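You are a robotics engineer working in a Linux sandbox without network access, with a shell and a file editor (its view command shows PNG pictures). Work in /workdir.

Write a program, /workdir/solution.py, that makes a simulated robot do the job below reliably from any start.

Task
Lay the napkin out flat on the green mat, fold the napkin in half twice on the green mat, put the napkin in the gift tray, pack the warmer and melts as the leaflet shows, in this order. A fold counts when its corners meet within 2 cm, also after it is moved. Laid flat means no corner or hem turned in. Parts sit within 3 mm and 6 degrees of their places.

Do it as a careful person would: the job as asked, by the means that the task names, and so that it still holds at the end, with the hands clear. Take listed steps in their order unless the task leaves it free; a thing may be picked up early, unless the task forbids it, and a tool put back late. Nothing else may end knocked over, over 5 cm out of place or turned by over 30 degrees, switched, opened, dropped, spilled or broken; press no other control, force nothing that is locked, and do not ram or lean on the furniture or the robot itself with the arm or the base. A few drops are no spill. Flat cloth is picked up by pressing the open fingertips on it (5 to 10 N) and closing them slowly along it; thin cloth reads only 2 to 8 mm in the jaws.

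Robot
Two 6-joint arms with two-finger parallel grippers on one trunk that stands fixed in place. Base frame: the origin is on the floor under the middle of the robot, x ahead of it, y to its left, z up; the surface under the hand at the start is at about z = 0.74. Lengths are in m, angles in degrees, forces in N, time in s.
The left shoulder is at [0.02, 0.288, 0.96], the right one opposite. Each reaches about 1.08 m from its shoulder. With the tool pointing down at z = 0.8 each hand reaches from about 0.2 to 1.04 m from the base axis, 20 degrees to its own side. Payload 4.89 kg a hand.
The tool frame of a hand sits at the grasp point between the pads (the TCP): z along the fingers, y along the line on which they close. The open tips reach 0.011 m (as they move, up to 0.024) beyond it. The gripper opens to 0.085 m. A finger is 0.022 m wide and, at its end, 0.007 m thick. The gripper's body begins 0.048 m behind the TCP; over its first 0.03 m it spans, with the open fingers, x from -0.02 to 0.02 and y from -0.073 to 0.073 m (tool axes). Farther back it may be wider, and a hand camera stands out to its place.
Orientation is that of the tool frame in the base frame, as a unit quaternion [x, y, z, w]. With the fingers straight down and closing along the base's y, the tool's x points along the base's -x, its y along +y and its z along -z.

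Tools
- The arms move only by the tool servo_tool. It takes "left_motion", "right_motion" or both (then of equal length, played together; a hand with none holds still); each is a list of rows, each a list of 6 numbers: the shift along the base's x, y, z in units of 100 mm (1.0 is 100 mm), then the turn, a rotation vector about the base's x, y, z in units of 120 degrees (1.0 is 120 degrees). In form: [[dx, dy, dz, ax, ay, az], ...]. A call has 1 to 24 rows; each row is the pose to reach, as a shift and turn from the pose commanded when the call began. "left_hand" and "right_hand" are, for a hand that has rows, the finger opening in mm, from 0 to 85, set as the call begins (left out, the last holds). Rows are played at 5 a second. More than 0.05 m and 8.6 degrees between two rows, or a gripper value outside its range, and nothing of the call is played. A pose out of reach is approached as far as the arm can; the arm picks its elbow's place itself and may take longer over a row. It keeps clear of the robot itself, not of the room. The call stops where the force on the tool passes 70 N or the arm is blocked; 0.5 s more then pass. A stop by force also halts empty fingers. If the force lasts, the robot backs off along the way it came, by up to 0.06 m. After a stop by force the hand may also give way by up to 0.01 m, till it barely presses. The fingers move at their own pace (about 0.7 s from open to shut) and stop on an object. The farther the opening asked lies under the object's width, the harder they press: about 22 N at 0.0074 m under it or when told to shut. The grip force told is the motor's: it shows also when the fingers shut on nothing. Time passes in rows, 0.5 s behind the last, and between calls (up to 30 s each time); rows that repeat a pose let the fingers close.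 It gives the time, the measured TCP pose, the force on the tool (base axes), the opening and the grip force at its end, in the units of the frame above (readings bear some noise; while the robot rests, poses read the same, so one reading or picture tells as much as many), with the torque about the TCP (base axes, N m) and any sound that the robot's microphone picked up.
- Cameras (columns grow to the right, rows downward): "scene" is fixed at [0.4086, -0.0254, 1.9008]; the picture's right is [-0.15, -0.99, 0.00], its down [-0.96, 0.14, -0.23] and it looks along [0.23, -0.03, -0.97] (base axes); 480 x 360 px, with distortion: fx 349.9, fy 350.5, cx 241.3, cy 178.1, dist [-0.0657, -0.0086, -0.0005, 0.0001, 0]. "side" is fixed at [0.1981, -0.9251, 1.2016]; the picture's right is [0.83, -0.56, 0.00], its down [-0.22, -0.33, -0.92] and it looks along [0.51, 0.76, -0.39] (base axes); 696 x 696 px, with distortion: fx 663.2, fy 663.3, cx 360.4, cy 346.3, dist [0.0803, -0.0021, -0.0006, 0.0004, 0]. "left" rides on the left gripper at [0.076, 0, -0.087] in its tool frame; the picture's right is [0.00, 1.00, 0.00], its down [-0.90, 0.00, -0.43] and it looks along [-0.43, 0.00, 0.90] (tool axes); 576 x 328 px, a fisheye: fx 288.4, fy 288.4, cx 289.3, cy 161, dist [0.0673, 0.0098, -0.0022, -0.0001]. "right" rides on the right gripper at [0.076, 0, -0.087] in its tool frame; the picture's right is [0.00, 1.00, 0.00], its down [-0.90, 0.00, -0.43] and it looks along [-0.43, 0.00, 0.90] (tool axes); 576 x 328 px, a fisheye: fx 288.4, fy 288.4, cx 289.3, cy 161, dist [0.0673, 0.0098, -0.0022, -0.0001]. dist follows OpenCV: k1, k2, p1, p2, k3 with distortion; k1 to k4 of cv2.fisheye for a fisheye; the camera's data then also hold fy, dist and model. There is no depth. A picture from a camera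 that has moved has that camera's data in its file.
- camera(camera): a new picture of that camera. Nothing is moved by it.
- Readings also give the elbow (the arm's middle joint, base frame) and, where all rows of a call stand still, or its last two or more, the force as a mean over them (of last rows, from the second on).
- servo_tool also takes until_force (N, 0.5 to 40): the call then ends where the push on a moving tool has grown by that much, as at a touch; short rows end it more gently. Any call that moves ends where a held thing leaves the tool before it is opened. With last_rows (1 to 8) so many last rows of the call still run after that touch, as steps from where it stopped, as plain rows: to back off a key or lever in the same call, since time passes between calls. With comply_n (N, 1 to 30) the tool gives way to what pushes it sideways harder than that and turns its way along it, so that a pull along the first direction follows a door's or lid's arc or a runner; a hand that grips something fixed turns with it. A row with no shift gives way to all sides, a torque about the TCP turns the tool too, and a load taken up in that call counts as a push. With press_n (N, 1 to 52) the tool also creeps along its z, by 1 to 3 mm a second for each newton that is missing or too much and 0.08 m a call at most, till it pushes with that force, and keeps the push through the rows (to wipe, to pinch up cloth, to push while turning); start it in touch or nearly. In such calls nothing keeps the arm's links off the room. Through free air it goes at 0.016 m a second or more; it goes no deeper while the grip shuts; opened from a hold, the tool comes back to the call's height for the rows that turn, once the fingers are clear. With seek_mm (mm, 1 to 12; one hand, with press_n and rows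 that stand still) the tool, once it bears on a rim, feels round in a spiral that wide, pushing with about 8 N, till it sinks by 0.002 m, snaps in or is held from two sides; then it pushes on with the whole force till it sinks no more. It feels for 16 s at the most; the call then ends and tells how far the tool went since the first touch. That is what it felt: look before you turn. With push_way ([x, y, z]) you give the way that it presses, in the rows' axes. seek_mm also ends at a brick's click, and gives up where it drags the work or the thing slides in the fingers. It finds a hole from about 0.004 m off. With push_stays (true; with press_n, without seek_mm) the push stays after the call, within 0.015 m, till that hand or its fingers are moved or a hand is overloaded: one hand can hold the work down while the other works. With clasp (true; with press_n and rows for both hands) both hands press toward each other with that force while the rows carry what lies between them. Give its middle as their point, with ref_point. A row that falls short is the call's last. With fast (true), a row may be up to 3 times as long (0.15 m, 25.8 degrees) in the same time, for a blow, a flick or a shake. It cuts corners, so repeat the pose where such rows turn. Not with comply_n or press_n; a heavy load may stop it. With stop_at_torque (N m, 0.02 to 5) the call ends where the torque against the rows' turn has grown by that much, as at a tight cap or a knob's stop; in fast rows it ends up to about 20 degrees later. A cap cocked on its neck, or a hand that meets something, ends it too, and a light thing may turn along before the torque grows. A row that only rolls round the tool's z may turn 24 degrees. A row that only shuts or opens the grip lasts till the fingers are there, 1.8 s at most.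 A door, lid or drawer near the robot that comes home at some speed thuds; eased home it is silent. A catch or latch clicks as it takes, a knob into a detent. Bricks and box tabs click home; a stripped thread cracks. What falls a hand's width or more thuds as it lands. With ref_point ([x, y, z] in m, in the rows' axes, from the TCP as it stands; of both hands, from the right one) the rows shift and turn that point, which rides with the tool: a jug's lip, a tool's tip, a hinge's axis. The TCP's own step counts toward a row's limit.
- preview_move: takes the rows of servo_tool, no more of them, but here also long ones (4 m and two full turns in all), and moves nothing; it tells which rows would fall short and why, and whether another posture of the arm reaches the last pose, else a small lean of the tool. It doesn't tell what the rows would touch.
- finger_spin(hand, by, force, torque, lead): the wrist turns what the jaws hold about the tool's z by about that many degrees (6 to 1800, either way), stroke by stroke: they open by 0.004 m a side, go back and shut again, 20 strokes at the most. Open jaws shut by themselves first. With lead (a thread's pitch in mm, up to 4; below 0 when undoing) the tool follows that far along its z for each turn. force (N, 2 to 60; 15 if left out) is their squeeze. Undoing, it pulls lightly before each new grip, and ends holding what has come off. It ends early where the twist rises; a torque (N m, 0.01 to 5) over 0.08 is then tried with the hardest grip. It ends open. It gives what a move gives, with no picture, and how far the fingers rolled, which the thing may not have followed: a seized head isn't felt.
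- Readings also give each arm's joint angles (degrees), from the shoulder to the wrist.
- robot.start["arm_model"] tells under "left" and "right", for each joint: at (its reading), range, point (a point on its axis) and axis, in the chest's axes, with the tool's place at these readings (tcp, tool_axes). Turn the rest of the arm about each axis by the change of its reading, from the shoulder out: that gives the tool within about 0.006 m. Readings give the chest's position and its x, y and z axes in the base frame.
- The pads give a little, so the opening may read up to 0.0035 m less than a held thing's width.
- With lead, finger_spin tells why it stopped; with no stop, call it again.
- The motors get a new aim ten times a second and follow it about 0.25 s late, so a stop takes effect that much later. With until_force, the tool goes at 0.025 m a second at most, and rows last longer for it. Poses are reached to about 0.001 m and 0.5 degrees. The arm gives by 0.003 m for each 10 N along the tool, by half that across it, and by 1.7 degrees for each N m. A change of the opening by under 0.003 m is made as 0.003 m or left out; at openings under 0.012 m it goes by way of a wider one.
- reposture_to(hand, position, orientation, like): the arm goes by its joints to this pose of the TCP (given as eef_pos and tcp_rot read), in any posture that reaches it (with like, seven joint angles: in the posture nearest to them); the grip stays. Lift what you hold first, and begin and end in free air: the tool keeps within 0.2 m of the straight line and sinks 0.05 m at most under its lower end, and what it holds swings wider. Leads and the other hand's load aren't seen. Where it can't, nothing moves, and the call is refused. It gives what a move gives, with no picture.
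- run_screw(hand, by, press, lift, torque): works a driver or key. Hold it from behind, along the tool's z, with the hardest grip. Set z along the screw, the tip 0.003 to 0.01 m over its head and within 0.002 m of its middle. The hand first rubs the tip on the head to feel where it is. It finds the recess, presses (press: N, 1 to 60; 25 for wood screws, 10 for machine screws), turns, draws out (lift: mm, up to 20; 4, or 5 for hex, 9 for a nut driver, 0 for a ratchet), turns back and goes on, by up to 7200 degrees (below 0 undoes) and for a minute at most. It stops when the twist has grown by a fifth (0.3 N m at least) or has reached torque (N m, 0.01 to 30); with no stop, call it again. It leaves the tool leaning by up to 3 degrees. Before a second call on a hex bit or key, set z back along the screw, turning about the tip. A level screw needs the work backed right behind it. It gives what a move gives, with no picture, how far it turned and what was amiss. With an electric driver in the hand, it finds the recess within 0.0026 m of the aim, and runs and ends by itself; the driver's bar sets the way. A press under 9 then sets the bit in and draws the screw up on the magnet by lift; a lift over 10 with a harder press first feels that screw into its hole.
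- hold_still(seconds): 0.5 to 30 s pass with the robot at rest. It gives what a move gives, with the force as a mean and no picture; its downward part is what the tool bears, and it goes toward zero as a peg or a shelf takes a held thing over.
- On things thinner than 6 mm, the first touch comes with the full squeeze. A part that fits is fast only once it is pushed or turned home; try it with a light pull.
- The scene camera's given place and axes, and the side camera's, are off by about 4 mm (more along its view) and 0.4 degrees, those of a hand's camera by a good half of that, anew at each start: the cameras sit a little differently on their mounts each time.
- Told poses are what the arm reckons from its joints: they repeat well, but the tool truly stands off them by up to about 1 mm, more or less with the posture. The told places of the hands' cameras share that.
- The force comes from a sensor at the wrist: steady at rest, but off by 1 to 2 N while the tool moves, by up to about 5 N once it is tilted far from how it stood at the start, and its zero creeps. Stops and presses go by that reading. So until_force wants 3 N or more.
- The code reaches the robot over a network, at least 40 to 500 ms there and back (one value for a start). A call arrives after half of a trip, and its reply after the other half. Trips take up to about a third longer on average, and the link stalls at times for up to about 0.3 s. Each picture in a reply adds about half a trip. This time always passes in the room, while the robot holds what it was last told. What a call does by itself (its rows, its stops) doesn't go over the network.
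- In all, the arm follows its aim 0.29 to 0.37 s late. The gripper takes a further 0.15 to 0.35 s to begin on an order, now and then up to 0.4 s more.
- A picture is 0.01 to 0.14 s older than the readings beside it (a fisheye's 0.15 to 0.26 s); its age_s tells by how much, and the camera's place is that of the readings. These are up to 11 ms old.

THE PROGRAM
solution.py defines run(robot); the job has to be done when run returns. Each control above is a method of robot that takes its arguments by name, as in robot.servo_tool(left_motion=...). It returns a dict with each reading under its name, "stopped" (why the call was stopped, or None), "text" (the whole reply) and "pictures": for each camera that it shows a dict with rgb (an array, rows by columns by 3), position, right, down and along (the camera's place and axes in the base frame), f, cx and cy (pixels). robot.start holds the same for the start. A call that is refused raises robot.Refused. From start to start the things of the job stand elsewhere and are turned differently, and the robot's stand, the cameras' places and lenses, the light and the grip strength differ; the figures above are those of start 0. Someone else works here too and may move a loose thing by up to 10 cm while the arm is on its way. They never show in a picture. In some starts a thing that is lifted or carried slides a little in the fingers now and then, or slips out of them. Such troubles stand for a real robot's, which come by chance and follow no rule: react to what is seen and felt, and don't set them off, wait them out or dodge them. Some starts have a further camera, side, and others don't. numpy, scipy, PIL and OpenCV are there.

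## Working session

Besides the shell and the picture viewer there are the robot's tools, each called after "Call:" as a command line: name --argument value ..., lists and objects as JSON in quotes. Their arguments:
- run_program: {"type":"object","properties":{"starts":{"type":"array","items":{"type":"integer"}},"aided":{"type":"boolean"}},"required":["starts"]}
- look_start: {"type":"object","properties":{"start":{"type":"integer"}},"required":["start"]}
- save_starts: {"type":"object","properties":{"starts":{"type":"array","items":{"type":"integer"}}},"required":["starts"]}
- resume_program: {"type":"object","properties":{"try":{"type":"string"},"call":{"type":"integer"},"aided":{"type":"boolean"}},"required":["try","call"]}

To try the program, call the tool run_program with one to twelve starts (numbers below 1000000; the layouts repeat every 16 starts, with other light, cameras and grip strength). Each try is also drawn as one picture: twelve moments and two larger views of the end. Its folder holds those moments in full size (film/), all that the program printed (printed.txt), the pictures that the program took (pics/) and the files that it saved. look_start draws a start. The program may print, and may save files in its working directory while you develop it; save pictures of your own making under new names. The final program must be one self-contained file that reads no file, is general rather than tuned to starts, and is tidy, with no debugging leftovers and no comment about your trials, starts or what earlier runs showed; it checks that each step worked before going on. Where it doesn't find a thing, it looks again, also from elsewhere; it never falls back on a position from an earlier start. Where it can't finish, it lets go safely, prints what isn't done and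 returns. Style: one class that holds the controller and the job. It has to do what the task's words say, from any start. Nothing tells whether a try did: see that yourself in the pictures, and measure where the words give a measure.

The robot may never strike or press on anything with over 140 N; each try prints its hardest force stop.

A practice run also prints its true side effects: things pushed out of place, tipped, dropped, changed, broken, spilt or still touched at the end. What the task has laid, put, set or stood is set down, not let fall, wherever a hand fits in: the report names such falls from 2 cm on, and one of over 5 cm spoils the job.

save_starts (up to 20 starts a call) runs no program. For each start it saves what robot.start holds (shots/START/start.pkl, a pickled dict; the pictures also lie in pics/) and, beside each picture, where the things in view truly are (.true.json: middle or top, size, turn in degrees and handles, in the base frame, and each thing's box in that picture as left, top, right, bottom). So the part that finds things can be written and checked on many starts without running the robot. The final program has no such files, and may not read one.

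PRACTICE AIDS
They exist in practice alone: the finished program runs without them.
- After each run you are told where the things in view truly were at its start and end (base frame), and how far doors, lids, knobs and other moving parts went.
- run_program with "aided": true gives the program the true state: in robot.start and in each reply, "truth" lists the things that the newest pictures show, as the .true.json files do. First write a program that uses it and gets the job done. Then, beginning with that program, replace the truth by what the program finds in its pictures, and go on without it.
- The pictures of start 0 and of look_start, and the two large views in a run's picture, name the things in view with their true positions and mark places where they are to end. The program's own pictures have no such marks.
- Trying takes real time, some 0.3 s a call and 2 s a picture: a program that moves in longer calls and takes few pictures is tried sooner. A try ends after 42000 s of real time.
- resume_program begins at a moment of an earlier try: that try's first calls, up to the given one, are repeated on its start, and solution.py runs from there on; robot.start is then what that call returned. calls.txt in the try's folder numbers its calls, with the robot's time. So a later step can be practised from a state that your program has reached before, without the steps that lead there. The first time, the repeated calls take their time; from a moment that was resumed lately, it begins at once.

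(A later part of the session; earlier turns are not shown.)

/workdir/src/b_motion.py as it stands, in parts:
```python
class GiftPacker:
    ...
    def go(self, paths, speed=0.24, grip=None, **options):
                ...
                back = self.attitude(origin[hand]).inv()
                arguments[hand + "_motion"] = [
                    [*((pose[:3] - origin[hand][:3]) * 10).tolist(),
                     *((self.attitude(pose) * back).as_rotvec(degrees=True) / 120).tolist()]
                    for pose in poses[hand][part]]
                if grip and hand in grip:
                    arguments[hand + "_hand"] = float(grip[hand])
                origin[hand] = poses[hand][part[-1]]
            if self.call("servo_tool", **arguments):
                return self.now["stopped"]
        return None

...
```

View /workdir/v/m30.png

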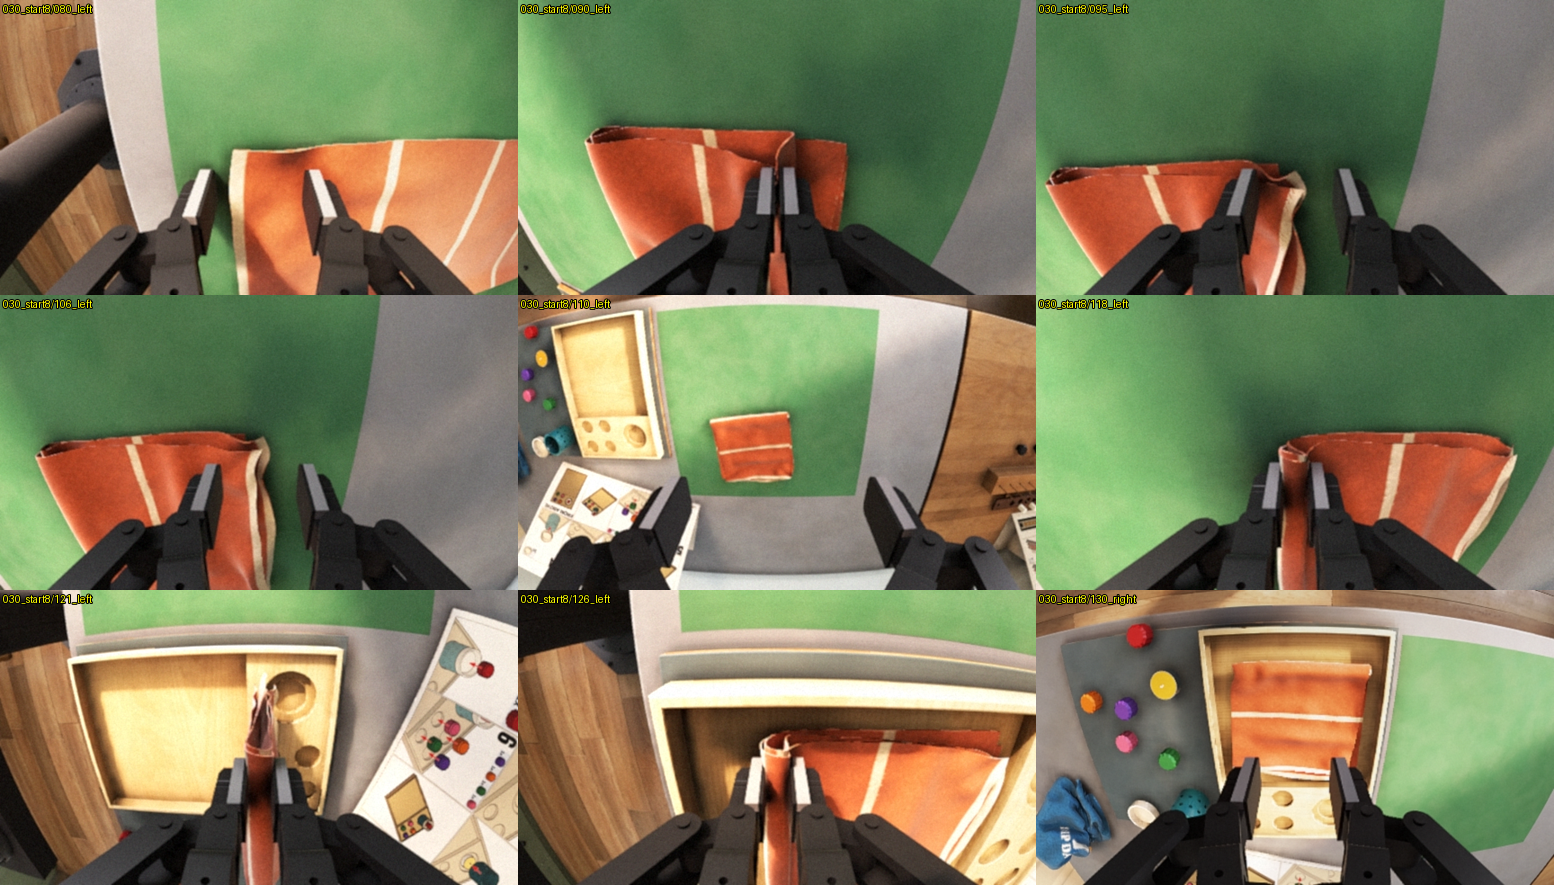

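View /workdir/runs/030_start8/pics/123_side.png

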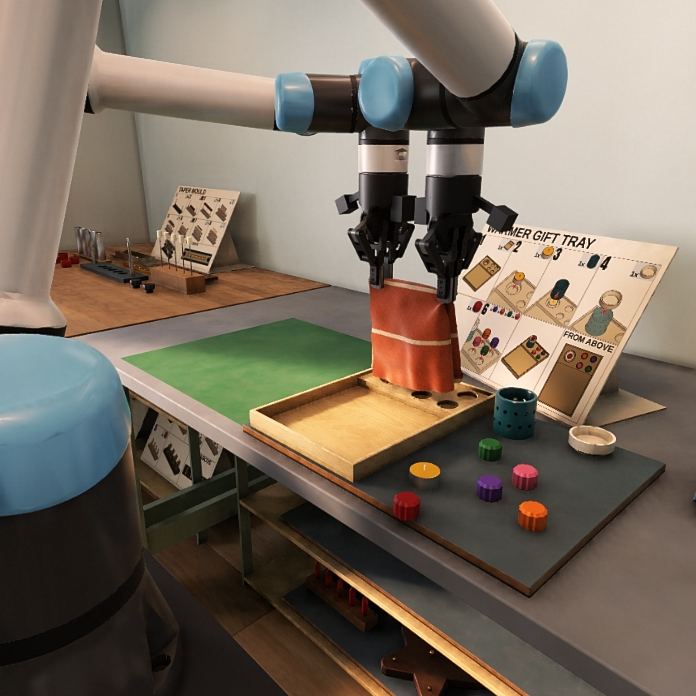

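```bash
cd /workdir
for r in 015 016 017 018 019 020 021 030; do echo == $r; grep -hE "'left_hand': 0.0" runs/${r}_start*/log.txt | sed -E 's/.*(c[0-9.]+)\].*\|l [^w]*(w[0-9.]+ g[0-9.]+)(.*\|r [^w]*(w[0-9.]+ g[0-9.]+))?.*/\1 \2 \4/'; done; cat src/run6.py | head -14; grep -hE '\] N[0-9]+ ' runs/015_start*/log.txt | cut -c1-190; python3 - <<'P'
from PIL import Image
P='/workdir/runs/030_start8/pics/'
ims=[Image.open(P+n+'.png').crop((228,135,368,275)).resize((420,420),Image.BICUBIC) for n in ('084_left','085_right','114_left','115_right','118_left','119_right','121_left','122_right')]
W=Image.new('RGB',(1680,840))
for k,i in enumerate(ims): W.paste(i,(k%4*420,k//4*420))
W.save('/workdir/v/m30b.png')
P
```

```text
== 015
c116.1 w0.0 g24.4 
c130.5 w0.0019 g33.9 w0.0019 g33.9
c159.4 w0.0 g19.8 w0.0 g26.6
c188.3 w0.0019 g34.1 w0.0034 g3.5
== 016
c123.3 w0.0023 g33.9 w0.0015 g33.8
c160.9 w0.011 g33.9 w0.0065 g33.7
== 017
c123.2 w0.0027 g33.9 w0.0015 g34.2
c150.8 w0.003 g33.5 w0.0023 g34.1
== 018
c125.1 w0.0053 g13.4 w0.0027 g4.5
c160.1 w0.0027 g22.9 w0.0095 g32.5
== 019
c124.1 w0.0034 g6.4 w0.0023 g33.3
c155.9 w0.0091 g33.7 w0.0027 g33.3
== 020
c123.6 w0.0061 g10.6 w0.0027 g29.0
c163.3 w0.0053 g5.2 
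== 021
c116.1 w0.0 g23.9 
c135.1 w0.0027 g24.0 w0.0019 g18.5
c165.7 w0.0042 g12.6 w0.003 g12.4
== 030
c124.2 w0.0023 g33.8 w0.0072 g30.4
c159.8 w0.0118 g33.8 w0.0023 g33.4
def run(robot):
    c=Dev(robot)
    c.mat=np.array([0.648,0.148]); Y={'left':-90,'right':90}; P=(0,16); DEEP=0.021
    cloth=c.see_cloth(c.look('left')); c.note('fold1',cloth); K=np.array([k['tip'] for k in c.corners(cloth)])
    c.w('K',np.round((K-c.mat)*1000).tolist())
    u=unit(heading(K[1]-K[0]))
    scoop(c,K[0]+0.016*u,K[1]-0.018*u,heading(u)+90,DEEP,0.008,3.5,P,Y,5)
    F,span,line=c.grip_middle(),c.span(),heading(u); v=unit(line+90)
    G=F+(K[3]-K[0])-((F-K[0])@v+0.007)*v
    at=lambda share,up,ln=0.0: pair(c,F+share*(G-F),up,line,span,P,(ln,0))
    c.carry([at(0.03,0.025),at(0.14,0.06)],0.12); c.shots(); c.note('lifted')
    if min(c.width(h) for h in HANDS)<0.0005: return
    c.carry([at(0.3,0.1),at(0.5,0.115),at(0.75,0.085,-10),at(0.9,0.05,-15)],0.14); c.shots(); c.note('near')
    c.carry([at(0.98,0.022,-15),at(1,0.008,-15)],0.1); c.note('down')
[2s c112.4] N1 fold1 area 0.0576 TRUE open 0.5 top 0.753 [[-188, 52, 4], [144, 52, 1], [142, 59, 1], [-188, 56, 5]]
[91s c130.5] N2 scooped  TRUE open 0.49 top 0.756 [[-189, 53, 4], [144, 55, 1], [142, 62, 1], [-190, 56, 5]]
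[141s c134.8] N3 hang  TRUE open 0.07 top 0.94 [[-278, 134, 34], [53, 129, 33], [56, 138, 33], [-276, 136, 34]]
[236s c145.4] N4 overhang area 0.0465 TRUE open 0.5 top 0.753 [[-265, 48, -24], [52, 55, 1], [55, 58, 1], [-274, 57, -13]]
[255s c149.2] N5 over  TRUE open 0.5 top 0.753 [[-265, 48, -24], [52, 55, 1], [55, 58, 1], [-274, 57, -13]]
[329s c159.4] N6 grasped  TRUE open 0.49 top 0.754 [[-258, 49, -26], [52, 55, 1], [55, 58, 1], [-251, 54, 3]]
[364s c163.3] N7 apex  TRUE open 0.5 top 0.754 [[-263, 48, -25], [52, 55, 1], [55, 58, 1], [-273, 55, -3]]
[383s c166.7] N8 down  TRUE open 0.5 top 0.754 [[-263, 48, -25], [52, 55, 1], [55, 58, 1], [-273, 55, -3]]
[409s c171.4] N9 released  TRUE open 0.5 top 0.754 [[-263, 48, -25], [52, 55, 1], [55, 58, 1], [-273, 55, -3]]
[426s c175.6] N10 fold2 area 0.0463 TRUE open 0.5 top 0.754 [[-263, 48, -25], [52, 55, 1], [55, 58, 1], [-273, 55, -3]]
[554s c188.3] N11 scooped  TRUE open 0.47 top 0.758 [[-254, 52, 2], [54, 46, 1], [53, 58, 1], [-242, 53, 18]]
[616s c193.9] N12 hang  TRUE open 0.19 top 0.97 [[44, -414, 42], [-7, -258, 35], [-28, -265, 29], [18, -276, 160]]
[703s c204.7] N13 end  TRUE open 0.31 top 0.805 [[3, -412, 38], [-28, -263, 19], [-41, -258, 19], [-134, -277, 18]]
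```

View /workdir/v/m30b.png

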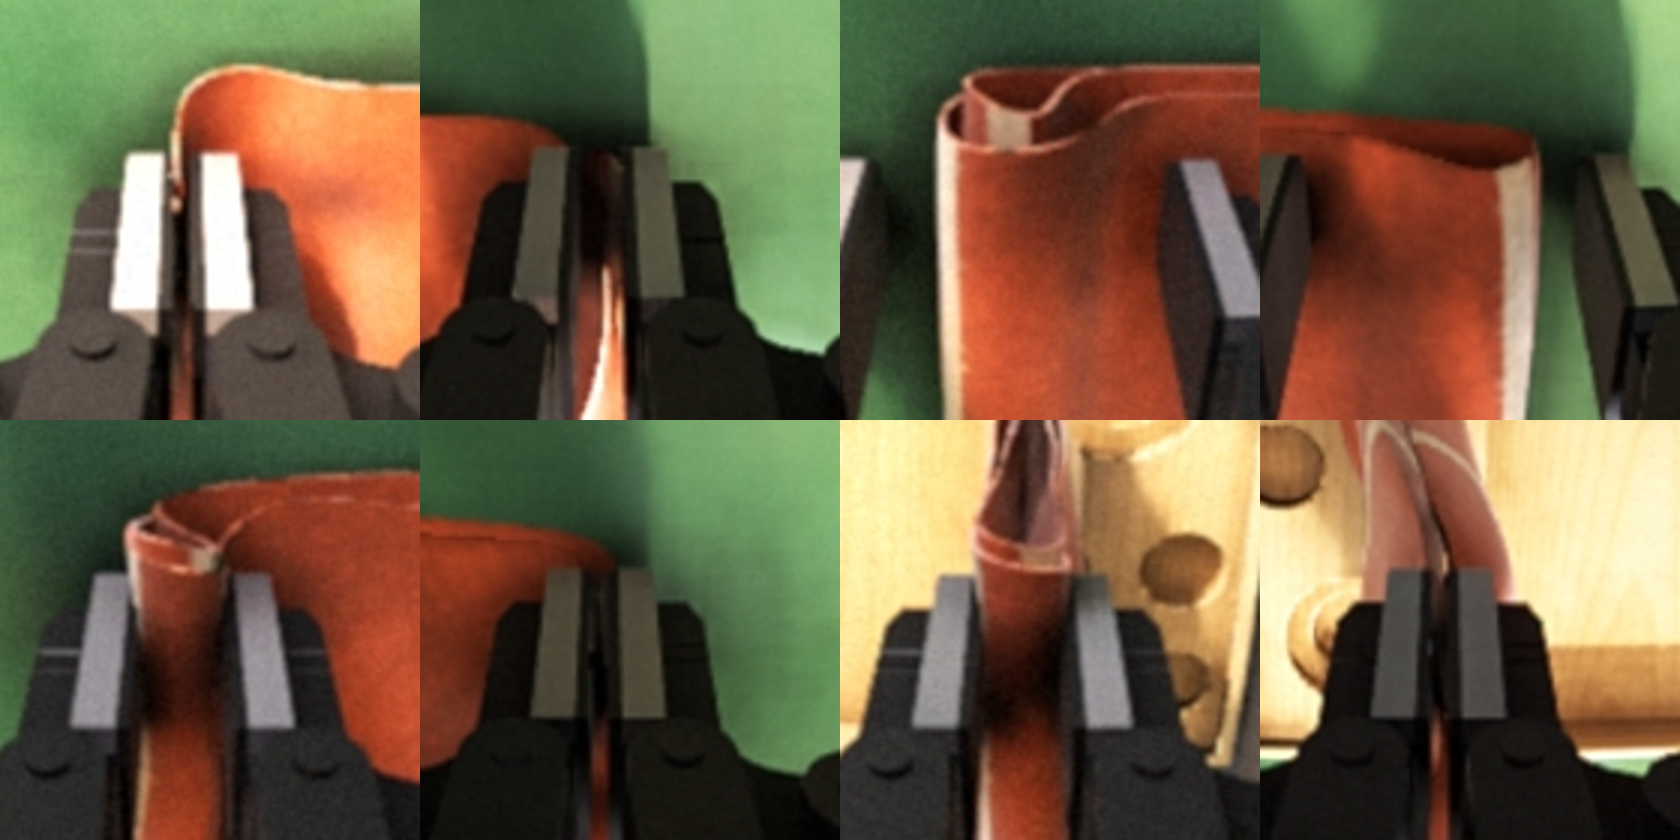

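```bash
cd /workdir
cat strip.py; for s in 0 1 2 9 5 6 4; do echo == $s; grep -hE '\] N[0-9]+ |\] hem' runs/011_start$s/log.txt | awk '{print} /flat 1/{exit}' | sed 's/TRUE.*//; s/^\[[0-9]*s //; s/area //' | cut -c1-90 | tr '\n' ';'; echo; done
```

```text
#!/usr/bin/env python3
# strip.py OUT scale rundir...  : one row per run of its nNN.png notes
import sys,glob,cv2,numpy as np
out,sc=sys.argv[1],float(sys.argv[2]); rows=[]
for d in sys.argv[3:]:
    ims=[]
    for f in sorted(glob.glob(d+'/n[0-9]*.png')):
        im=cv2.imread(f); im=cv2.resize(im,None,fx=sc,fy=sc,interpolation=cv2.INTER_AREA)
        cv2.putText(im,d.split('start')[-1]+':'+f.split('/')[-1][1:-4],(2,12),0,0.45,(0,255,255),1); ims.append(im)
    if not ims: continue
    h=max(i.shape[0] for i in ims); ims=[np.pad(i,((0,h-i.shape[0]),(0,0),(0,0))) for i in ims]
    n=max(1,1950//ims[0].shape[1])
    for k in range(0,len(ims),n): rows.append(np.hstack(ims[k:k+n]))
w=max(r.shape[1] for r in rows)
cv2.imwrite(out,np.vstack([np.pad(r,((0,2),(0,w-r.shape[1]),(0,0))) for r in rows]))
== 0
c1.8] N1 flat 0 5.0 2.3 6.3 7.1 [105 148  99 209] 0.045 0.0238 ;c1.8] N2 tip 0.0238 ;c30.8] N3 trail L=0.370 0.0317 ;c36.4] N4 tip 0.0317 ;c66.1] N5 trail L=0.450 0.0402 ;c93.7] N6 corner d=0.336 0.0135 ;c110.6] N7 hang span 0.300  ;c127.5] N8 flat 0 2.9 2.8 5.8 0.2 [380  50 325 305] 0.028 0.0574 ;c127.5] N9 tip 0.0574 ;c152.4] N10 trail L=0.419 0.0407 ;c180.7] N11 corner d=0.280 0.0346 ;c193.3] N12 hang span 0.272  ;c208.9] N13 flat 0 1.5 0.4 0.6 1.8 [306 324 272 312] 0.038 0.0972 ;c208.9] hem 1 [np.float64(3.3), np.float64(2.6), np.float64(5.8), np.float64(4.7)];c227.3] N14 hang span 0.300  ;c246.1] N15 flat 0 3.6 0.7 5.6 4.0 [154 311  37 352] 0.019 0.0300 ;c246.1] N16 tip 0.0300 ;c270.2] N17 trail L=0.420 0.0381 ;c297.7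] N18 corner d=0.285 0.0480 ;c312.3] N19 hang span 0.263  ;c327.7] N20 flat 0 1.1 0.5 0.3 0.4 [310 325 319 258] 0.035 0.0899 ;
== 1
c2.0] N1 flat 0 0.9 6.1 2.1 2.1 [ 95 153 168 233] 0.029 0.0270 ;c2.0] N2 tip 0.0270 ;c25.8] N3 trail L=0.348 0.0404 ;c31.3] N4 tip 0.0404 ;c60.5] N5 trail L=0.414 0.0570 ;c87.1] N6 corner d=0.298 0.0380 ;c118.2] N7 hang span 0.300  ;c131.2] N8 flat 0 5.6 5.6 0.9 0.5 [ 16 336 154 317] 0.064 0.0345 ;c131.2] N9 tip 0.0345 ;c155.9] N10 trail L=0.425 0.0327 ;c183.6] N11 corner d=0.339 0.0211 ;c186.2] N12 abandon  ;c192.7] N13 flat 0 3.0 5.6 5.6 3.5 [116 344  41 388] 0.045 0.0335 ;c192.7] N14 tip 0.0335 ;c220.3] N15 trail L=0.426 0.0378 ;c247.2] N16 corner d=0.269 0.0584 ;c261.2] N17 hang span 0.269  ;c274.1] N18 flat 0 1.6 0.5 0.9 2.0 [312 318 263 313] 0.046 0.1000 ;c274.1] hem 1 [np.float64(3.2), np.float64(3.2), np.float64(7.7), np.float64(5.0)];c304.6] N19 hang span 0.257  ;c318.8] N20 flat 1 0.7 0.2 0.7 0.7 [321 318 309 332] 0.013 0.1048 ;
== 2
c1.7] N1 flat 0 4.7 5.7 1.7 5.4 [113 110 163 141] 0.038 0.0224 ;c1.7] N2 tip 0.0224 ;c28.4] N3 trail L=0.369 0.0454 ;c33.8] N4 tip 0.0454 ;c67.3] N5 trail L=0.415 0.0545 ;c91.3] N6 corner d=0.294 0.0511 ;c104.8] N7 hang span 0.274  ;c118.7] N8 flat 0 2.2 0.6 0.5 0.4 [323 321 329 259] 0.038 0.0936 ;c118.7] hem 2 [np.float64(3.2), np.float64(2.1), np.float64(2.4), np.float64(6.5)];c136.6] N9 hang span 0.300  ;c153.8] N10 flat 0 5.6 5.6 5.6 5.6 [166 376   3 349] 0.018 0.0365 ;c153.8] N11 tip 0.0365 ;c176.2] N12 trail L=0.418 0.0424 ;c203.0] N13 corner d=0.255 0.0557 ;c218.6] N14 hang span 0.241  ;c234.7] N15 flat 0 1.6 0.8 0.3 3.5 [296 319 279 237] 0.043 0.0786 ;c234.7] hem 1 [np.float64(4.4), np.float64(2.9), np.float64(5.4), np.float64(8.8)];c249.8] N16 hang span 0.279  ;c269.3] N17 flat 1 0.2 0.4 0.5 0.3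 [327 324 315 323] 0.011 0.1046 ;
== 9
c1.9] N1 flat 0 5.4 4.4 2.4 3.3 [120 114 157 191] 0.039 0.0213 ;c1.9] N2 tip 0.0213 ;c28.3] N3 trail L=0.381 0.0412 ;c33.5] N4 tip 0.0412 ;c62.8] N5 trail L=0.416 0.0566 ;c88.6] N6 corner d=0.292 0.0678 ;c103.8] N7 hang span 0.283  ;c115.1] N8 flat 0 1.4 0.4 0.6 1.1 [299 323 227 309] 0.019 0.0829 ;c115.1] hem 1 [np.float64(3.6), np.float64(2.6), np.float64(10.2), np.float64(6.2)];c130.8] N9 hang span 0.281  ;c144.7] N10 flat 0 0.1 0.2 0.5 1.0 [333 326 314 298] 0.009 0.1046 ;c144.7] hem 0 [np.float64(1.1), np.float64(2.2), np.float64(5.5), np.float64(6.4)];c162.6] N11 hang span 0.300  ;c174.3] N12 flat 0 0.2 0.3 0.3 0.3 [326 308 327 318] 0.007 0.1046 ;c174.3] hem 0 [np.float64(2.4), np.float64(3.0), np.float64(4.0), np.float64(4.4)];c189.4] N13 hang span 0.287  ;c200.6] N14 flat 0 0.3 1.2 0.1 0.3 [320 275 325 318] 0.009 0.0997 ;c200.6] hem 2 [np.float64(3.7), np.float64(5.3), np.float64(3.6), np.float64(4.1)];c219.1] N15 hang span 0.286  ;c235.5] N16 flat 1 0.5 0.4 0.5 0.3 [330 327 316 314] 0.011 0.1081 ;
== 5
c1.5] N1 flat 0 3.3 5.1 1.7 1.6 [101 122 184 205] 0.031 0.0232 ;c1.5] N2 tip 0.0232 ;c25.3] N3 trail L=0.380 0.0429 ;c30.6] N4 tip 0.0429 ;c61.5] N5 trail L=0.398 0.0400 ;c66.6] N6 tip 0.0400 ;c94.7] N7 trail L=0.400 0.0493 ;c99.9] N8 tip 0.0493 ;c127.6] N9 trail L=0.407 0.0438 ;c154.1] N10 corner d=0.302 0.0650 ;c164.7] N11 hang span 0.278  ;c177.5] N12 flat 0 0.3 0.3 0.2 0.4 [299 329 302 333] 0.007 0.1002 ;c177.5] hem 1 [np.float64(2.4), np.float64(1.8), np.float64(5.0), np.float64(3.1)];c193.0] N13 hang span 0.287  ;c207.0] N14 flat 1 0.1 0.4 0.2 0.2 [335 311 320 327] 0.009 0.1057 ;
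== 6
c1.8] N1 flat 0 2.1 8.6 1.8 2.5 [ 96 151 137 227] 0.042 0.0241 ;c1.8] N2 tip 0.0241 ;c27.6] N3 trail L=0.322 0.0287 ;c33.1] N4 tip 0.0287 ;c60.1] N5 trail L=0.396 0.0346 ;c65.1] N6 tip 0.0346 ;c96.3] N7 trail L=0.398 0.0550 ;c101.6] N8 tip 0.0550 ;c130.4] N9 trail L=0.426 0.0388 ;c153.4] N10 corner d=0.303 0.0642 ;c164.6] N11 hang span 0.282  ;c180.1] N12 flat 1 0.5 0.1 0.2 0.3 [314 315 328 320] 0.014 0.1034 ;
== 4
c1.9] N1 flat 0 5.4 1.4 7.9 3.9 [110 155 150 108] 0.031 0.0213 ;c1.9] N2 tip 0.0213 ;c32.5] N3 trail L=0.373 0.0431 ;c39.0] N4 tip 0.0431 ;c92.5] N5 trail L=0.424 0.0626 ;c123.0] N6 corner d=0.301 0.0649 ;c139.9] N7 hang span 0.289  ;c160.3] N8 flat 0 1.5 0.4 0.4 0.2 [326 318 329 311] 0.019 0.1061 ;c160.3] hem 1 [np.float64(2.4), np.float64(2.7), np.float64(3.6), np.float64(6.2)];c181.5] N9 hang span 0.285  ;c198.6] N10 flat 1 0.3 0.2 0.2 0.6 [335 327 320 324] 0.013 0.1071 ;
```

```bash
cd /workdir; python3 strip.py v/s011.png 0.45 runs/011_start0 runs/011_start1 runs/011_start2 runs/011_start9; python3 -c "
from PIL import Image; print(Image.open('/workdir/v/s011.png').size)"
```

```text
(1859, 1280)
```

View /workdir/v/s011.png

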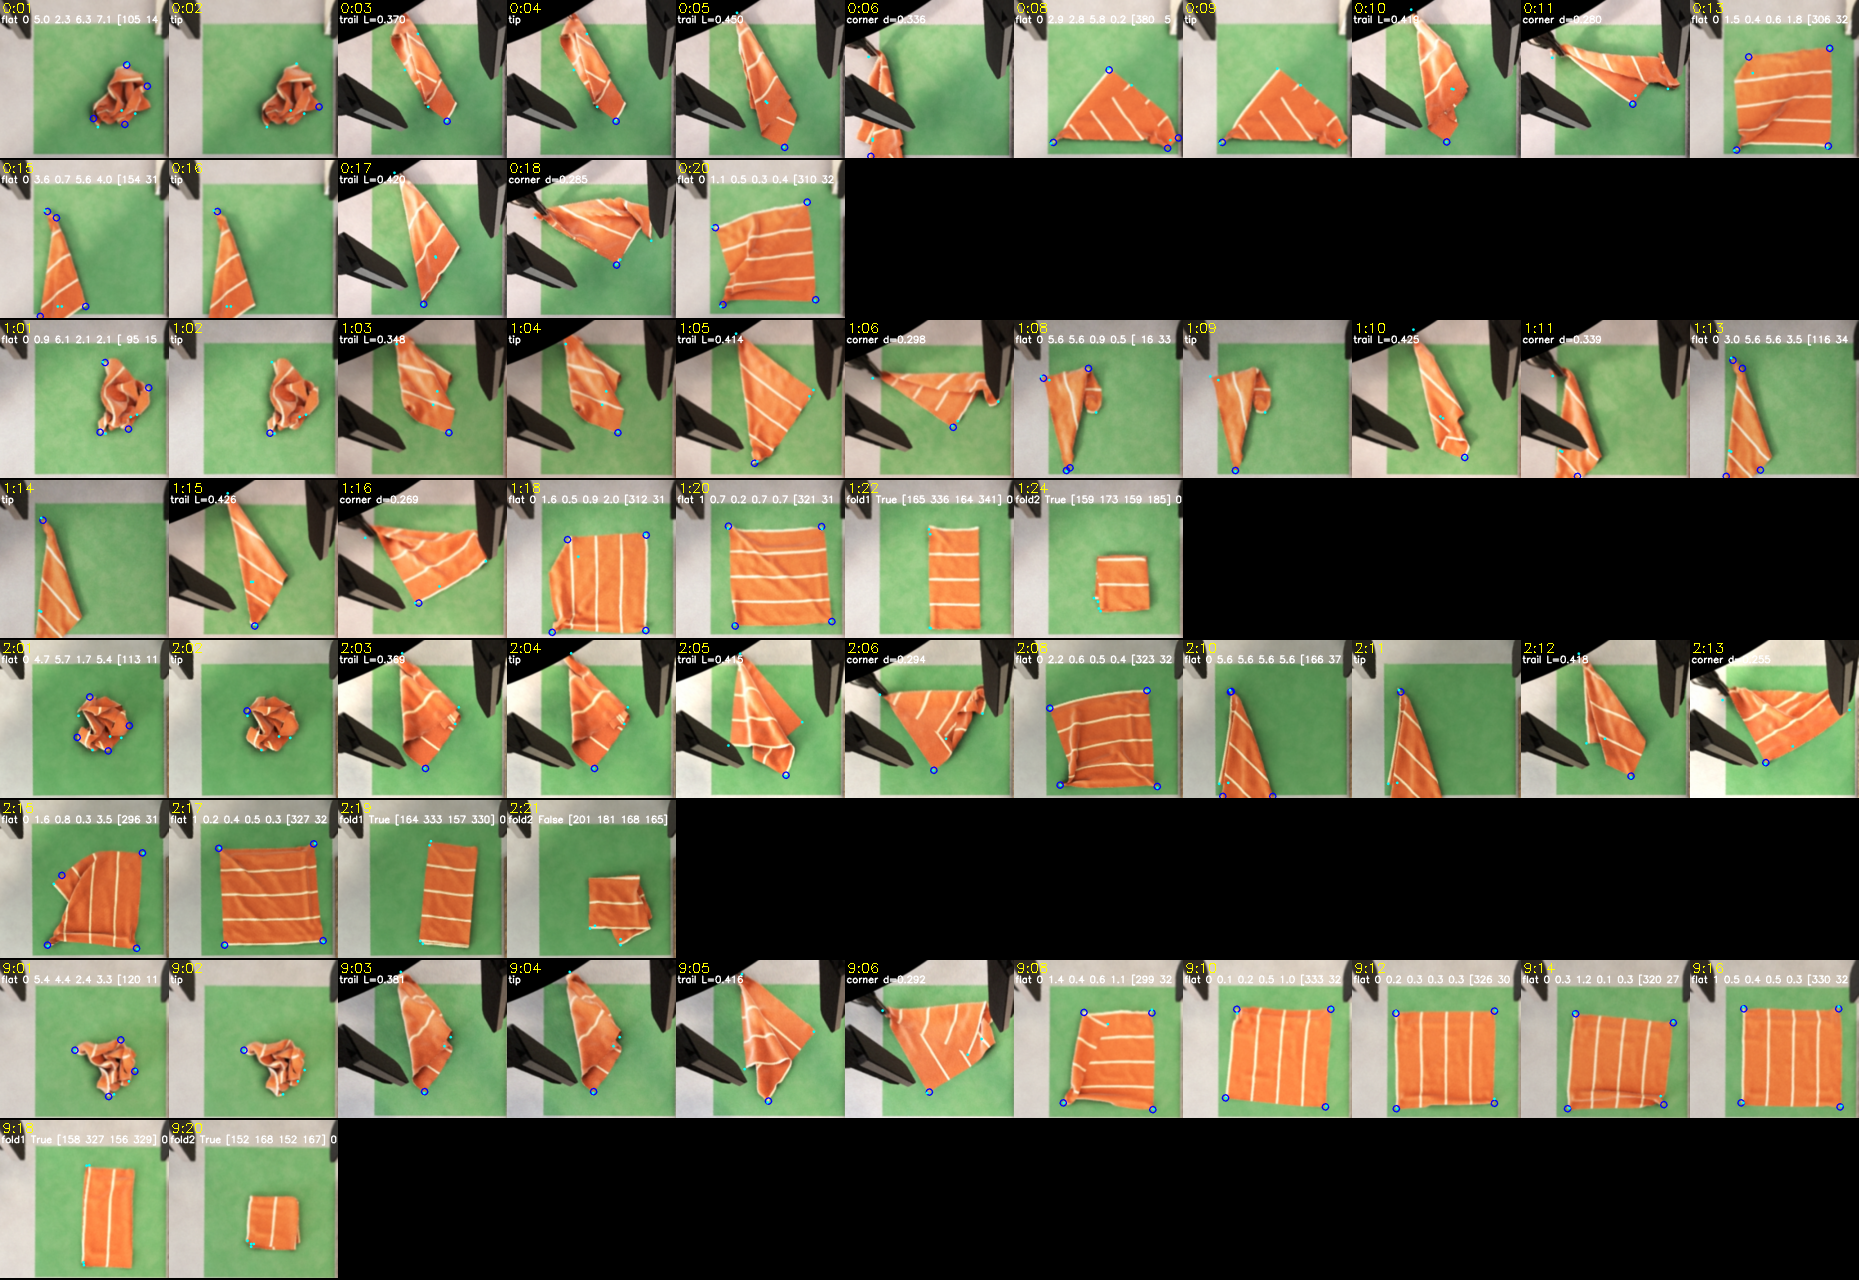

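```bash
cd /workdir; f(){ awk "/\\] N$2 /{p=1} p{print} /\\] N$3 /{exit}" runs/011_start$1/log.txt | grep -v TEXT | sed -E "s/^\[[0-9]*s //; s/servo_tool //; s/'left_motion': [0-9]+,? ?//; s/'right_motion': [0-9]+//; s/TRUE open//" | cut -c1-215; }; f 0 13 15; echo; f 2 8 10
```

```text
c208.9] N13 flat 0 1.5 0.4 0.6 1.8 [306 324 272 312] 0.038 area 0.0972  0.87 top 0.759 [[-205, 184, 6], [53, 123, 1], [137, -133, 1], [-196, -126, 1]]
c208.9] hem 1 [np.float64(3.3), np.float64(2.6), np.float64(5.8), np.float64(4.7)]
c212.0]    {'left_hand': 38.0, , 'right_hand': 38.0}  |l [0.8136, -0.0229, 0.8371][-46.0, -0.0, 0.0] F[0.0, -0.1, -0.1] w0.0381 g0.0 |r [0.5283, -0.0191, 0.8376][44.0, 0.0, -1.0] F[0.5, -0.2, 0.2] w0.0381 g0.1
c212.0]    look left 18
c212.0]    look right 19
c214.2]    {}  |l [0.8107, -0.0248, 0.769][-45.0, -0.0, -0.0] F[0.1, 0.9, 0.6] w0.0381 g0.1 |r [0.5221, -0.0145, 0.7682][44.0, -0.0, 0.0] F[0.2, 0.0, 0.3] w0.0381 g0.1
c215.6]    {'press_n': 6, }  |l [0.8111, -0.0249, 0.7646][-46.0, 0.0, -0.0] F[-1.1, 0.9, 5.5] w0.0381 g0.7 |r [0.5224, -0.0143, 0.7642][44.0, -0.0, 0.0] F[-0.7, -0.7, 6.3] w0.0381 g1.1
c221.4]    {'press_n': 6, 'left_hand': 0.0, , 'right_hand': 0.0}  |l [0.811, -0.0251, 0.7662][-46.0, -0.0, -1.0] F[-1.5, 0.1, 5.8] w0.002 g6.2 |r [0.5225, -0.0142, 0.7653][44.0, -0.0, 0.0] F[1.7, -1.0, 6.3] w0.0009 
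c225.2]    {}  |l [0.6681, 0.2374, 1.0991][45.0, -0.0, -0.0] F[0.7, 0.0, -0.5] w0.002 g6.2 |r [0.667, -0.0527, 1.1004][135.0, 0.0, 0.0] F[0.6, 0.1, -0.3] w0.0004 g0.0
c226.3]    {}  |l [0.6673, 0.2391, 1.1034][45.0, -0.0, 0.0] F[-0.2, 0.4, -0.2] w0.002 g6.0 |r [0.6686, -0.0565, 1.1027][135.0, 0.0, 0.0] F[0.7, 0.2, -0.3] w0.0004 g0.0
c227.3]    {}  |l [0.6685, 0.2419, 1.1021][45.0, -0.0, 0.0] F[-0.1, 0.0, 0.0] w0.002 g6.1 |r [0.6683, -0.0572, 1.1037][135.0, 0.0, -0.0] F[0.2, 0.2, 0.3] w0.0004 g0.0
c227.3]    look side 20
c227.3] N14 hang span 0.300   0.17 top 1.087 [[-222, 145, 1], [12, 196, 58], [-11, 170, 347], [-27, 126, 49]]
c230.6]    {}  |l [0.3576, 0.2424, 1.0031][45.0, 0.0, 0.0] F[0.3, -0.3, 0.0] w0.002 g6.1 |r [0.3569, -0.0581, 1.0027][135.0, -0.0, 0.0] F[0.5, -0.1, 0.3] w0.0004 g0.0
c234.2]    {}  |l [0.8128, 0.2417, 0.7711][45.0, -0.0, -0.0] F[-0.5, 0.1, 0.1] w0.002 g6.3 |r [0.8139, -0.0587, 0.7706][135.0, 0.0, 0.0] F[0.3, 0.2, -0.1] w0.0004 g0.2
c235.6]    {'press_n': 3, }  |l [0.8126, 0.242, 0.7681][45.0, -0.0, -0.0] F[-0.5, -0.1, 0.3] w0.002 g6.2 |r [0.8137, -0.0587, 0.7673][135.0, 0.0, 0.0] F[0.7, -0.1, 0.1] w0.0004 g0.1
c237.0]    {'press_n': 3, }  |l [0.8127, 0.2418, 0.7666][45.0, -0.0, -0.0] F[-0.2, -0.3, 3.1] w0.002 g5.8 |r [0.8137, -0.0586, 0.7644][135.0, 0.0, 0.0] F[0.5, -0.3, 0.8] w0.0004 g0.1
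c238.4]    {'press_n': 3, }  |l [0.8128, 0.2417, 0.7664][45.0, -0.0, -0.0] F[-0.5, -0.2, 4.4] w0.002 g6.3 |r [0.8137, -0.0586, 0.7644][135.0, 0.0, 0.0] F[0.3, -0.2, 2.6] w0.0004 g0.1
c240.0]    {'press_n': 3, 'left_hand': 38.0, , 'right_hand': 38.0}  |l [0.8128, 0.2416, 0.7657][45.0, -0.0, -0.0] F[0.1, -0.3, 0.8] w0.0381 g0.1 |r [0.8135, -0.0587, 0.7632][135.0, 0.0, 0.0] F[0.3, 0.1, 0.1] w0.0385
c241.5]    {}  |l [0.8129, 0.2418, 0.8495][45.0, 0.0, -0.0] F[0.6, 0.1, -0.1] w0.0381 g0.1 |r [0.8135, -0.0586, 0.8496][135.0, 0.0, 0.0] F[0.1, -0.2, -0.4] w0.0385 g0.1
c246.1]    {'left_hand': 85.0, , 'right_hand': 85.0}  |l [0.5886, 0.1123, 1.17][0.0, -0.0, 0.0] F[-0.1, -0.1, 0.3] w0.0847 g0.0 |r [0.5273, -0.3475, 1.0002][-0.0, -0.0, 0.0] F[0.3, 0.1, 0.1] w0.0851 g0.0
c246.1]    look left 21
c246.1] N15 flat 0 3.6 0.7 5.6 4.0 [154 311  37 352] 0.019 area 0.0300  0.31 top 0.764 [[-276, 204, -68], [-191, 126, 3], [128, 182, 9], [-192, 139, 1]]

c118.7] N8 flat 0 2.2 0.6 0.5 0.4 [323 321 329 259] 0.038 area 0.0936  0.83 top 0.772 [[70, 211, 1], [-188, 177, 1], [-196, -145, 12], [128, -116, 1]]
c118.7] hem 2 [np.float64(3.2), np.float64(2.1), np.float64(2.4), np.float64(6.5)]
c123.7]    {'left_hand': 38.0, , 'right_hand': 38.0}  |l [0.803, 0.3363, 0.8381][-125.0, -0.0, -0.0] F[0.2, -0.5, 0.3] w0.0376 g0.1 |r [0.8504, 0.0526, 0.8395][152.0, 13.0, -7.0] F[-0.2, 0.4, 0.6] w0.0376 g0.1
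c123.7]    look left 11
c123.7]    look right 12
c125.4]    {}  |l [0.8043, 0.3345, 0.7677][-125.0, 0.0, 0.0] F[-0.7, -0.1, 0.2] w0.0376 g0.1 |r [0.8509, 0.0469, 0.7697][145.0, 8.0, -5.0] F[0.0, 0.2, 0.4] w0.0376 g0.0
c126.6]    {'press_n': 6, }  |l [0.8053, 0.3339, 0.764][-125.0, 0.0, 0.0] F[-1.4, 0.2, 7.1] w0.0381 g0.9 |r [0.8521, 0.0464, 0.7655][145.0, 8.0, -5.0] F[0.2, 0.5, 4.5] w0.0381 g0.2
c132.2]    {'press_n': 6, 'left_hand': 0.0, , 'right_hand': 0.0}  |l [0.8052, 0.3341, 0.7654][-125.0, 0.0, -0.0] F[-0.8, -0.4, 6.0] w0.002 g9.3 |r [0.8527, 0.0466, 0.7668][145.0, 8.0, -6.0] F[-0.1, -0.2, 4.8] w0.000
c134.9]    {}  |l [0.72, 0.2907, 1.1002][-135.0, 0.0, 0.0] F[0.3, -0.4, -1.1] w0.002 g9.3 |r [0.7194, 0.0004, 1.0994][135.0, 0.0, -0.0] F[0.1, 0.4, -0.2] w0.0009 g0.0
c135.7]    {}  |l [0.7195, 0.2946, 1.1023][-135.0, 0.0, 0.0] F[0.0, -0.6, -0.5] w0.002 g9.4 |r [0.7201, -0.0017, 1.1036][135.0, -0.0, 0.0] F[0.2, -0.1, 0.0] w0.0009 g0.1
c136.6]    {}  |l [0.7199, 0.296, 1.1034][-135.0, 0.0, 0.0] F[-0.1, -0.7, -0.5] w0.002 g9.3 |r [0.7205, -0.0043, 1.1022][136.0, 0.0, -0.0] F[0.4, 0.4, 0.1] w0.0009 g0.0
c136.6]    look side 13
c136.6] N9 hang span 0.300   0.16 top 1.09 [[-11, 169, 342], [-78, 189, 66], [-96, -53, 1], [-73, 201, 62]]
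c139.5]    {}  |l [0.4101, 0.2967, 1.0025][-135.0, -0.0, 0.0] F[-0.4, -0.1, -0.3] w0.002 g9.2 |r [0.4094, -0.0043, 1.0026][135.0, -0.0, -0.0] F[0.0, 0.1, 0.4] w0.0009 g0.0
c142.9]    {}  |l [0.8654, 0.2956, 0.7713][-135.0, -0.0, 0.0] F[-0.3, -0.2, 0.5] w0.002 g9.2 |r [0.8643, -0.0039, 0.7717][135.0, -0.0, 0.0] F[-0.3, 0.3, 0.7] w0.0009 g0.2
c144.2]    {'press_n': 3, }  |l [0.8652, 0.2957, 0.768][-135.0, 0.0, 0.0] F[-0.5, -0.9, 0.6] w0.002 g9.3 |r [0.8647, -0.0039, 0.7683][135.0, -0.0, 0.0] F[0.1, 0.7, 0.4] w0.0009 g0.2
c145.4]    {'press_n': 3, }  |l [0.8654, 0.2957, 0.766][-135.0, 0.0, 0.0] F[-0.7, -0.8, 3.1] w0.002 g9.4 |r [0.8647, -0.0037, 0.7652][135.0, -0.0, 0.0] F[0.1, 0.3, 0.2] w0.0009 g0.1
c146.7]    {'press_n': 3, }  |l [0.8653, 0.2957, 0.766][-135.0, 0.0, 0.0] F[-0.1, -0.7, 3.1] w0.002 g8.9 |r [0.8646, -0.0038, 0.764][135.0, 0.0, 0.0] F[-0.8, -0.1, 3.9] w0.0009 g0.3
c148.1]    {'press_n': 3, 'left_hand': 38.0, , 'right_hand': 38.0}  |l [0.865, 0.2955, 0.7654][-135.0, 0.0, 0.0] F[0.0, 0.0, 0.0] w0.0381 g0.0 |r [0.8645, -0.0039, 0.7628][135.0, 0.0, 0.0] F[0.5, 0.0, 2.6] w0.0376 g
c149.4]    {}  |l [0.8646, 0.2954, 0.8503][-135.0, 0.0, -0.0] F[0.0, 0.1, -0.6] w0.0381 g0.0 |r [0.8647, -0.0034, 0.849][135.0, 2.0, 1.0] F[0.3, 0.0, -0.2] w0.0376 g0.1
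c153.8]    {'left_hand': 85.0, , 'right_hand': 85.0}  |l [0.6403, 0.1661, 1.17][0.0, 0.0, 0.0] F[-0.2, 0.2, -0.1] w0.0852 g0.0 |r [0.5802, -0.2941, 1.0007][0.0, 0.0, 0.0] F[-0.1, 0.4, 0.1] w0.0852 g0.0
c153.8]    look left 14
c153.8] N10 flat 0 5.6 5.6 5.6 5.6 [166 376   3 349] 0.018 area 0.0365  0.39 top 0.762 [[129, 175, 11], [-180, 181, 3], [-280, 121, -66], [-182, 212, 1]]
```

```bash
cd /workdir; python3 - <<'P'
import re,glob
rows=[]
for f in sorted(glob.glob('runs/011_*/log.txt')+glob.glob('runs/008_*/log.txt')):
    L=[l for l in open(f) if 'servo_tool' in l]
    for i,l in enumerate(L[:-1]):
        for h in ('left','right'):
            if f"'{h}_hand': 0.0" in l and 'press_n' in l:
                g=lambda s:re.search(r'\|%s .*?F(\[.*?\]) w([\d.]+) g([\d.]+)'%h[0],s)
                a,b=g(l),g(L[i+1]); t=lambda s:float(re.search(r' c([\d.]+)\]',s)[1])
                if b: rows.append((float(a[2]),float(a[3]),float(b[2]),float(b[3]),round(t(l)-t(L[i-1]),1),f[5:16],t(l),h[0]))
import collections
print(len(rows)); 
for w,c in sorted(collections.Counter(r[0] for r in rows).items()): print(w,c,sorted(round(r[3]) for r in rows if r[0]==w))
print(collections.Counter(round(r[4]) for r in rows))
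for r in rows:
    if r[3]<3 or r[2]<0.001: print(r)
P
```

```text
211
0.0 8 [0, 0, 0, 0, 0, 0, 0, 0]
0.0009 5 [0, 0, 0, 0, 0]
0.0011 3 [17, 22, 25]
0.0012 5 [0, 0, 10, 26, 35]
0.0013 1 [39]
0.0015 8 [7, 8, 22, 24, 25, 34, 34, 34]
0.0016 7 [26, 36, 36, 39, 41, 41, 41]
0.0017 4 [37, 38, 38, 39]
0.0019 18 [4, 7, 8, 24, 24, 25, 25, 25, 25, 25, 26, 26, 26, 34, 34, 34, 36, 36]
0.002 31 [0, 6, 6, 6, 7, 7, 7, 9, 10, 11, 11, 13, 14, 16, 16, 17, 21, 22, 22, 22, 22, 23, 23, 23, 23, 23, 23, 33, 34, 35, 40]
0.0021 12 [7, 9, 12, 14, 14, 35, 36, 36, 36, 38, 38, 39]
0.0022 4 [4, 13, 38, 38]
0.0023 20 [4, 4, 4, 5, 5, 5, 6, 6, 6, 6, 9, 10, 11, 11, 26, 26, 26, 36, 36, 38]
0.0024 17 [3, 3, 3, 4, 4, 5, 5, 6, 6, 6, 7, 8, 17, 22, 22, 23, 23]
0.0025 9 [3, 7, 7, 7, 7, 7, 9, 36, 37]
0.0027 11 [3, 3, 4, 6, 7, 7, 9, 23, 26, 26, 39]
0.0028 2 [6, 13]
0.0029 7 [3, 3, 4, 4, 9, 17, 25]
0.003 3 [6, 24, 34]
0.0031 5 [7, 10, 25, 26, 26]
0.0032 7 [3, 3, 6, 8, 10, 10, 23]
0.0034 1 [33]
0.0035 4 [6, 9, 26, 35]
0.0036 1 [4]
0.0039 1 [5]
0.0041 1 [35]
0.0043 2 [26, 36]
0.0045 1 [22]
0.0047 1 [4]
0.0048 1 [36]
0.0049 1 [35]
0.0072 1 [9]
0.0073 2 [27, 34]
0.0077 1 [18]
0.008 1 [21]
0.0085 1 [16]
0.0088 1 [4]
0.009 1 [13]
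0.0101 1 [24]
0.0104 1 [18]
Counter({6: 129, 2: 60, 3: 17, 1: 4, 4: 1})
(0.0009, 0.5, 0.0363, 0.0, 5.9, '008_start0/', 155.1, 'l')
(0.0011, 21.4, 0.0, 17.4, 1.7, '008_start0/', 183.8, 'l')
(0.0024, 3.0, 0.002, 2.9, 5.7, '008_start2/', 61.6, 'l')
(0.0009, 1.0, 0.0364, 0.1, 5.7, '008_start2/', 139.4, 'l')
(0.002, 7.4, 0.0, 0.1, 5.7, '008_start2/', 164.5, 'l')
(0.0077, 10.9, 0.0, 18.4, 5.7, '008_start2/', 221.5, 'l')
(0.0, 27.3, 0.036, 0.0, 2.0, '008_start3/', 32.7, 'l')
(0.0024, 3.5, 0.0019, 2.8, 5.7, '008_start5/', 67.2, 'l')
(0.0032, 2.6, 0.0032, 2.6, 5.8, '008_start6/', 232.9, 'l')
(0.0019, 24.4, 0.0008, 25.0, 2.4, '008_start7/', 117.0, 'l')
(0.0011, 24.9, 0.0008, 25.3, 1.4, '008_start7/', 188.1, 'r')
(0.0, 26.9, 0.0361, 0.0, 1.7, '008_start8/', 66.3, 'l')
(0.0009, 1.4, 0.0004, 0.0, 5.9, '011_start0/', 78.0, 'r')
(0.0011, 22.2, 0.0009, 21.5, 1.7, '011_start0/', 188.3, 'r')
(0.0009, 0.3, 0.0004, 0.0, 5.8, '011_start0/', 221.4, 'r')
(0.0029, 4.2, 0.002, 2.7, 5.8, '011_start0/', 309.5, 'r')
(0.0, 21.0, 0.0359, 0.0, 2.2, '011_start1/', 94.8, 'r')
(0.0012, 0.7, 0.0008, 0.0, 5.8, '011_start1/', 109.4, 'r')
(0.0012, 0.1, 0.0008, 0.0, 5.8, '011_start1/', 168.2, 'r')
(0.0, 0.1, 0.0359, 0.0, 5.7, '011_start1/', 286.1, 'l')
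(0.0015, 2.4, 0.0, 22.2, 6.0, '011_start11', 48.3, 'l')
(0.0, 0.0, 0.036, 0.1, 6.0, '011_start11', 75.0, 'l')
(0.0013, 39.2, 0.0008, 38.6, 2.6, '011_start11', 129.4, 'l')
(0.0009, 0.4, 0.0009, 0.0, 5.6, '011_start2/', 132.2, 'r')
(0.0, 26.5, 0.036, 0.0, 2.0, '011_start3/', 10.2, 'l')
(0.0012, 34.8, 0.0009, 34.8, 1.6, '011_start3/', 81.1, 'r')
(0.0, 0.8, 0.0361, 0.1, 6.1, '011_start4/', 56.7, 'l')
(0.0032, 5.4, 0.0024, 2.7, 5.7, '011_start5/', 189.3, 'l')
(0.0025, 2.3, 0.0025, 2.8, 5.8, '011_start6/', 226.1, 'l')
(0.0, 1.3, 0.0361, 0.1, 5.8, '011_start7/', 96.1, 'r')
```

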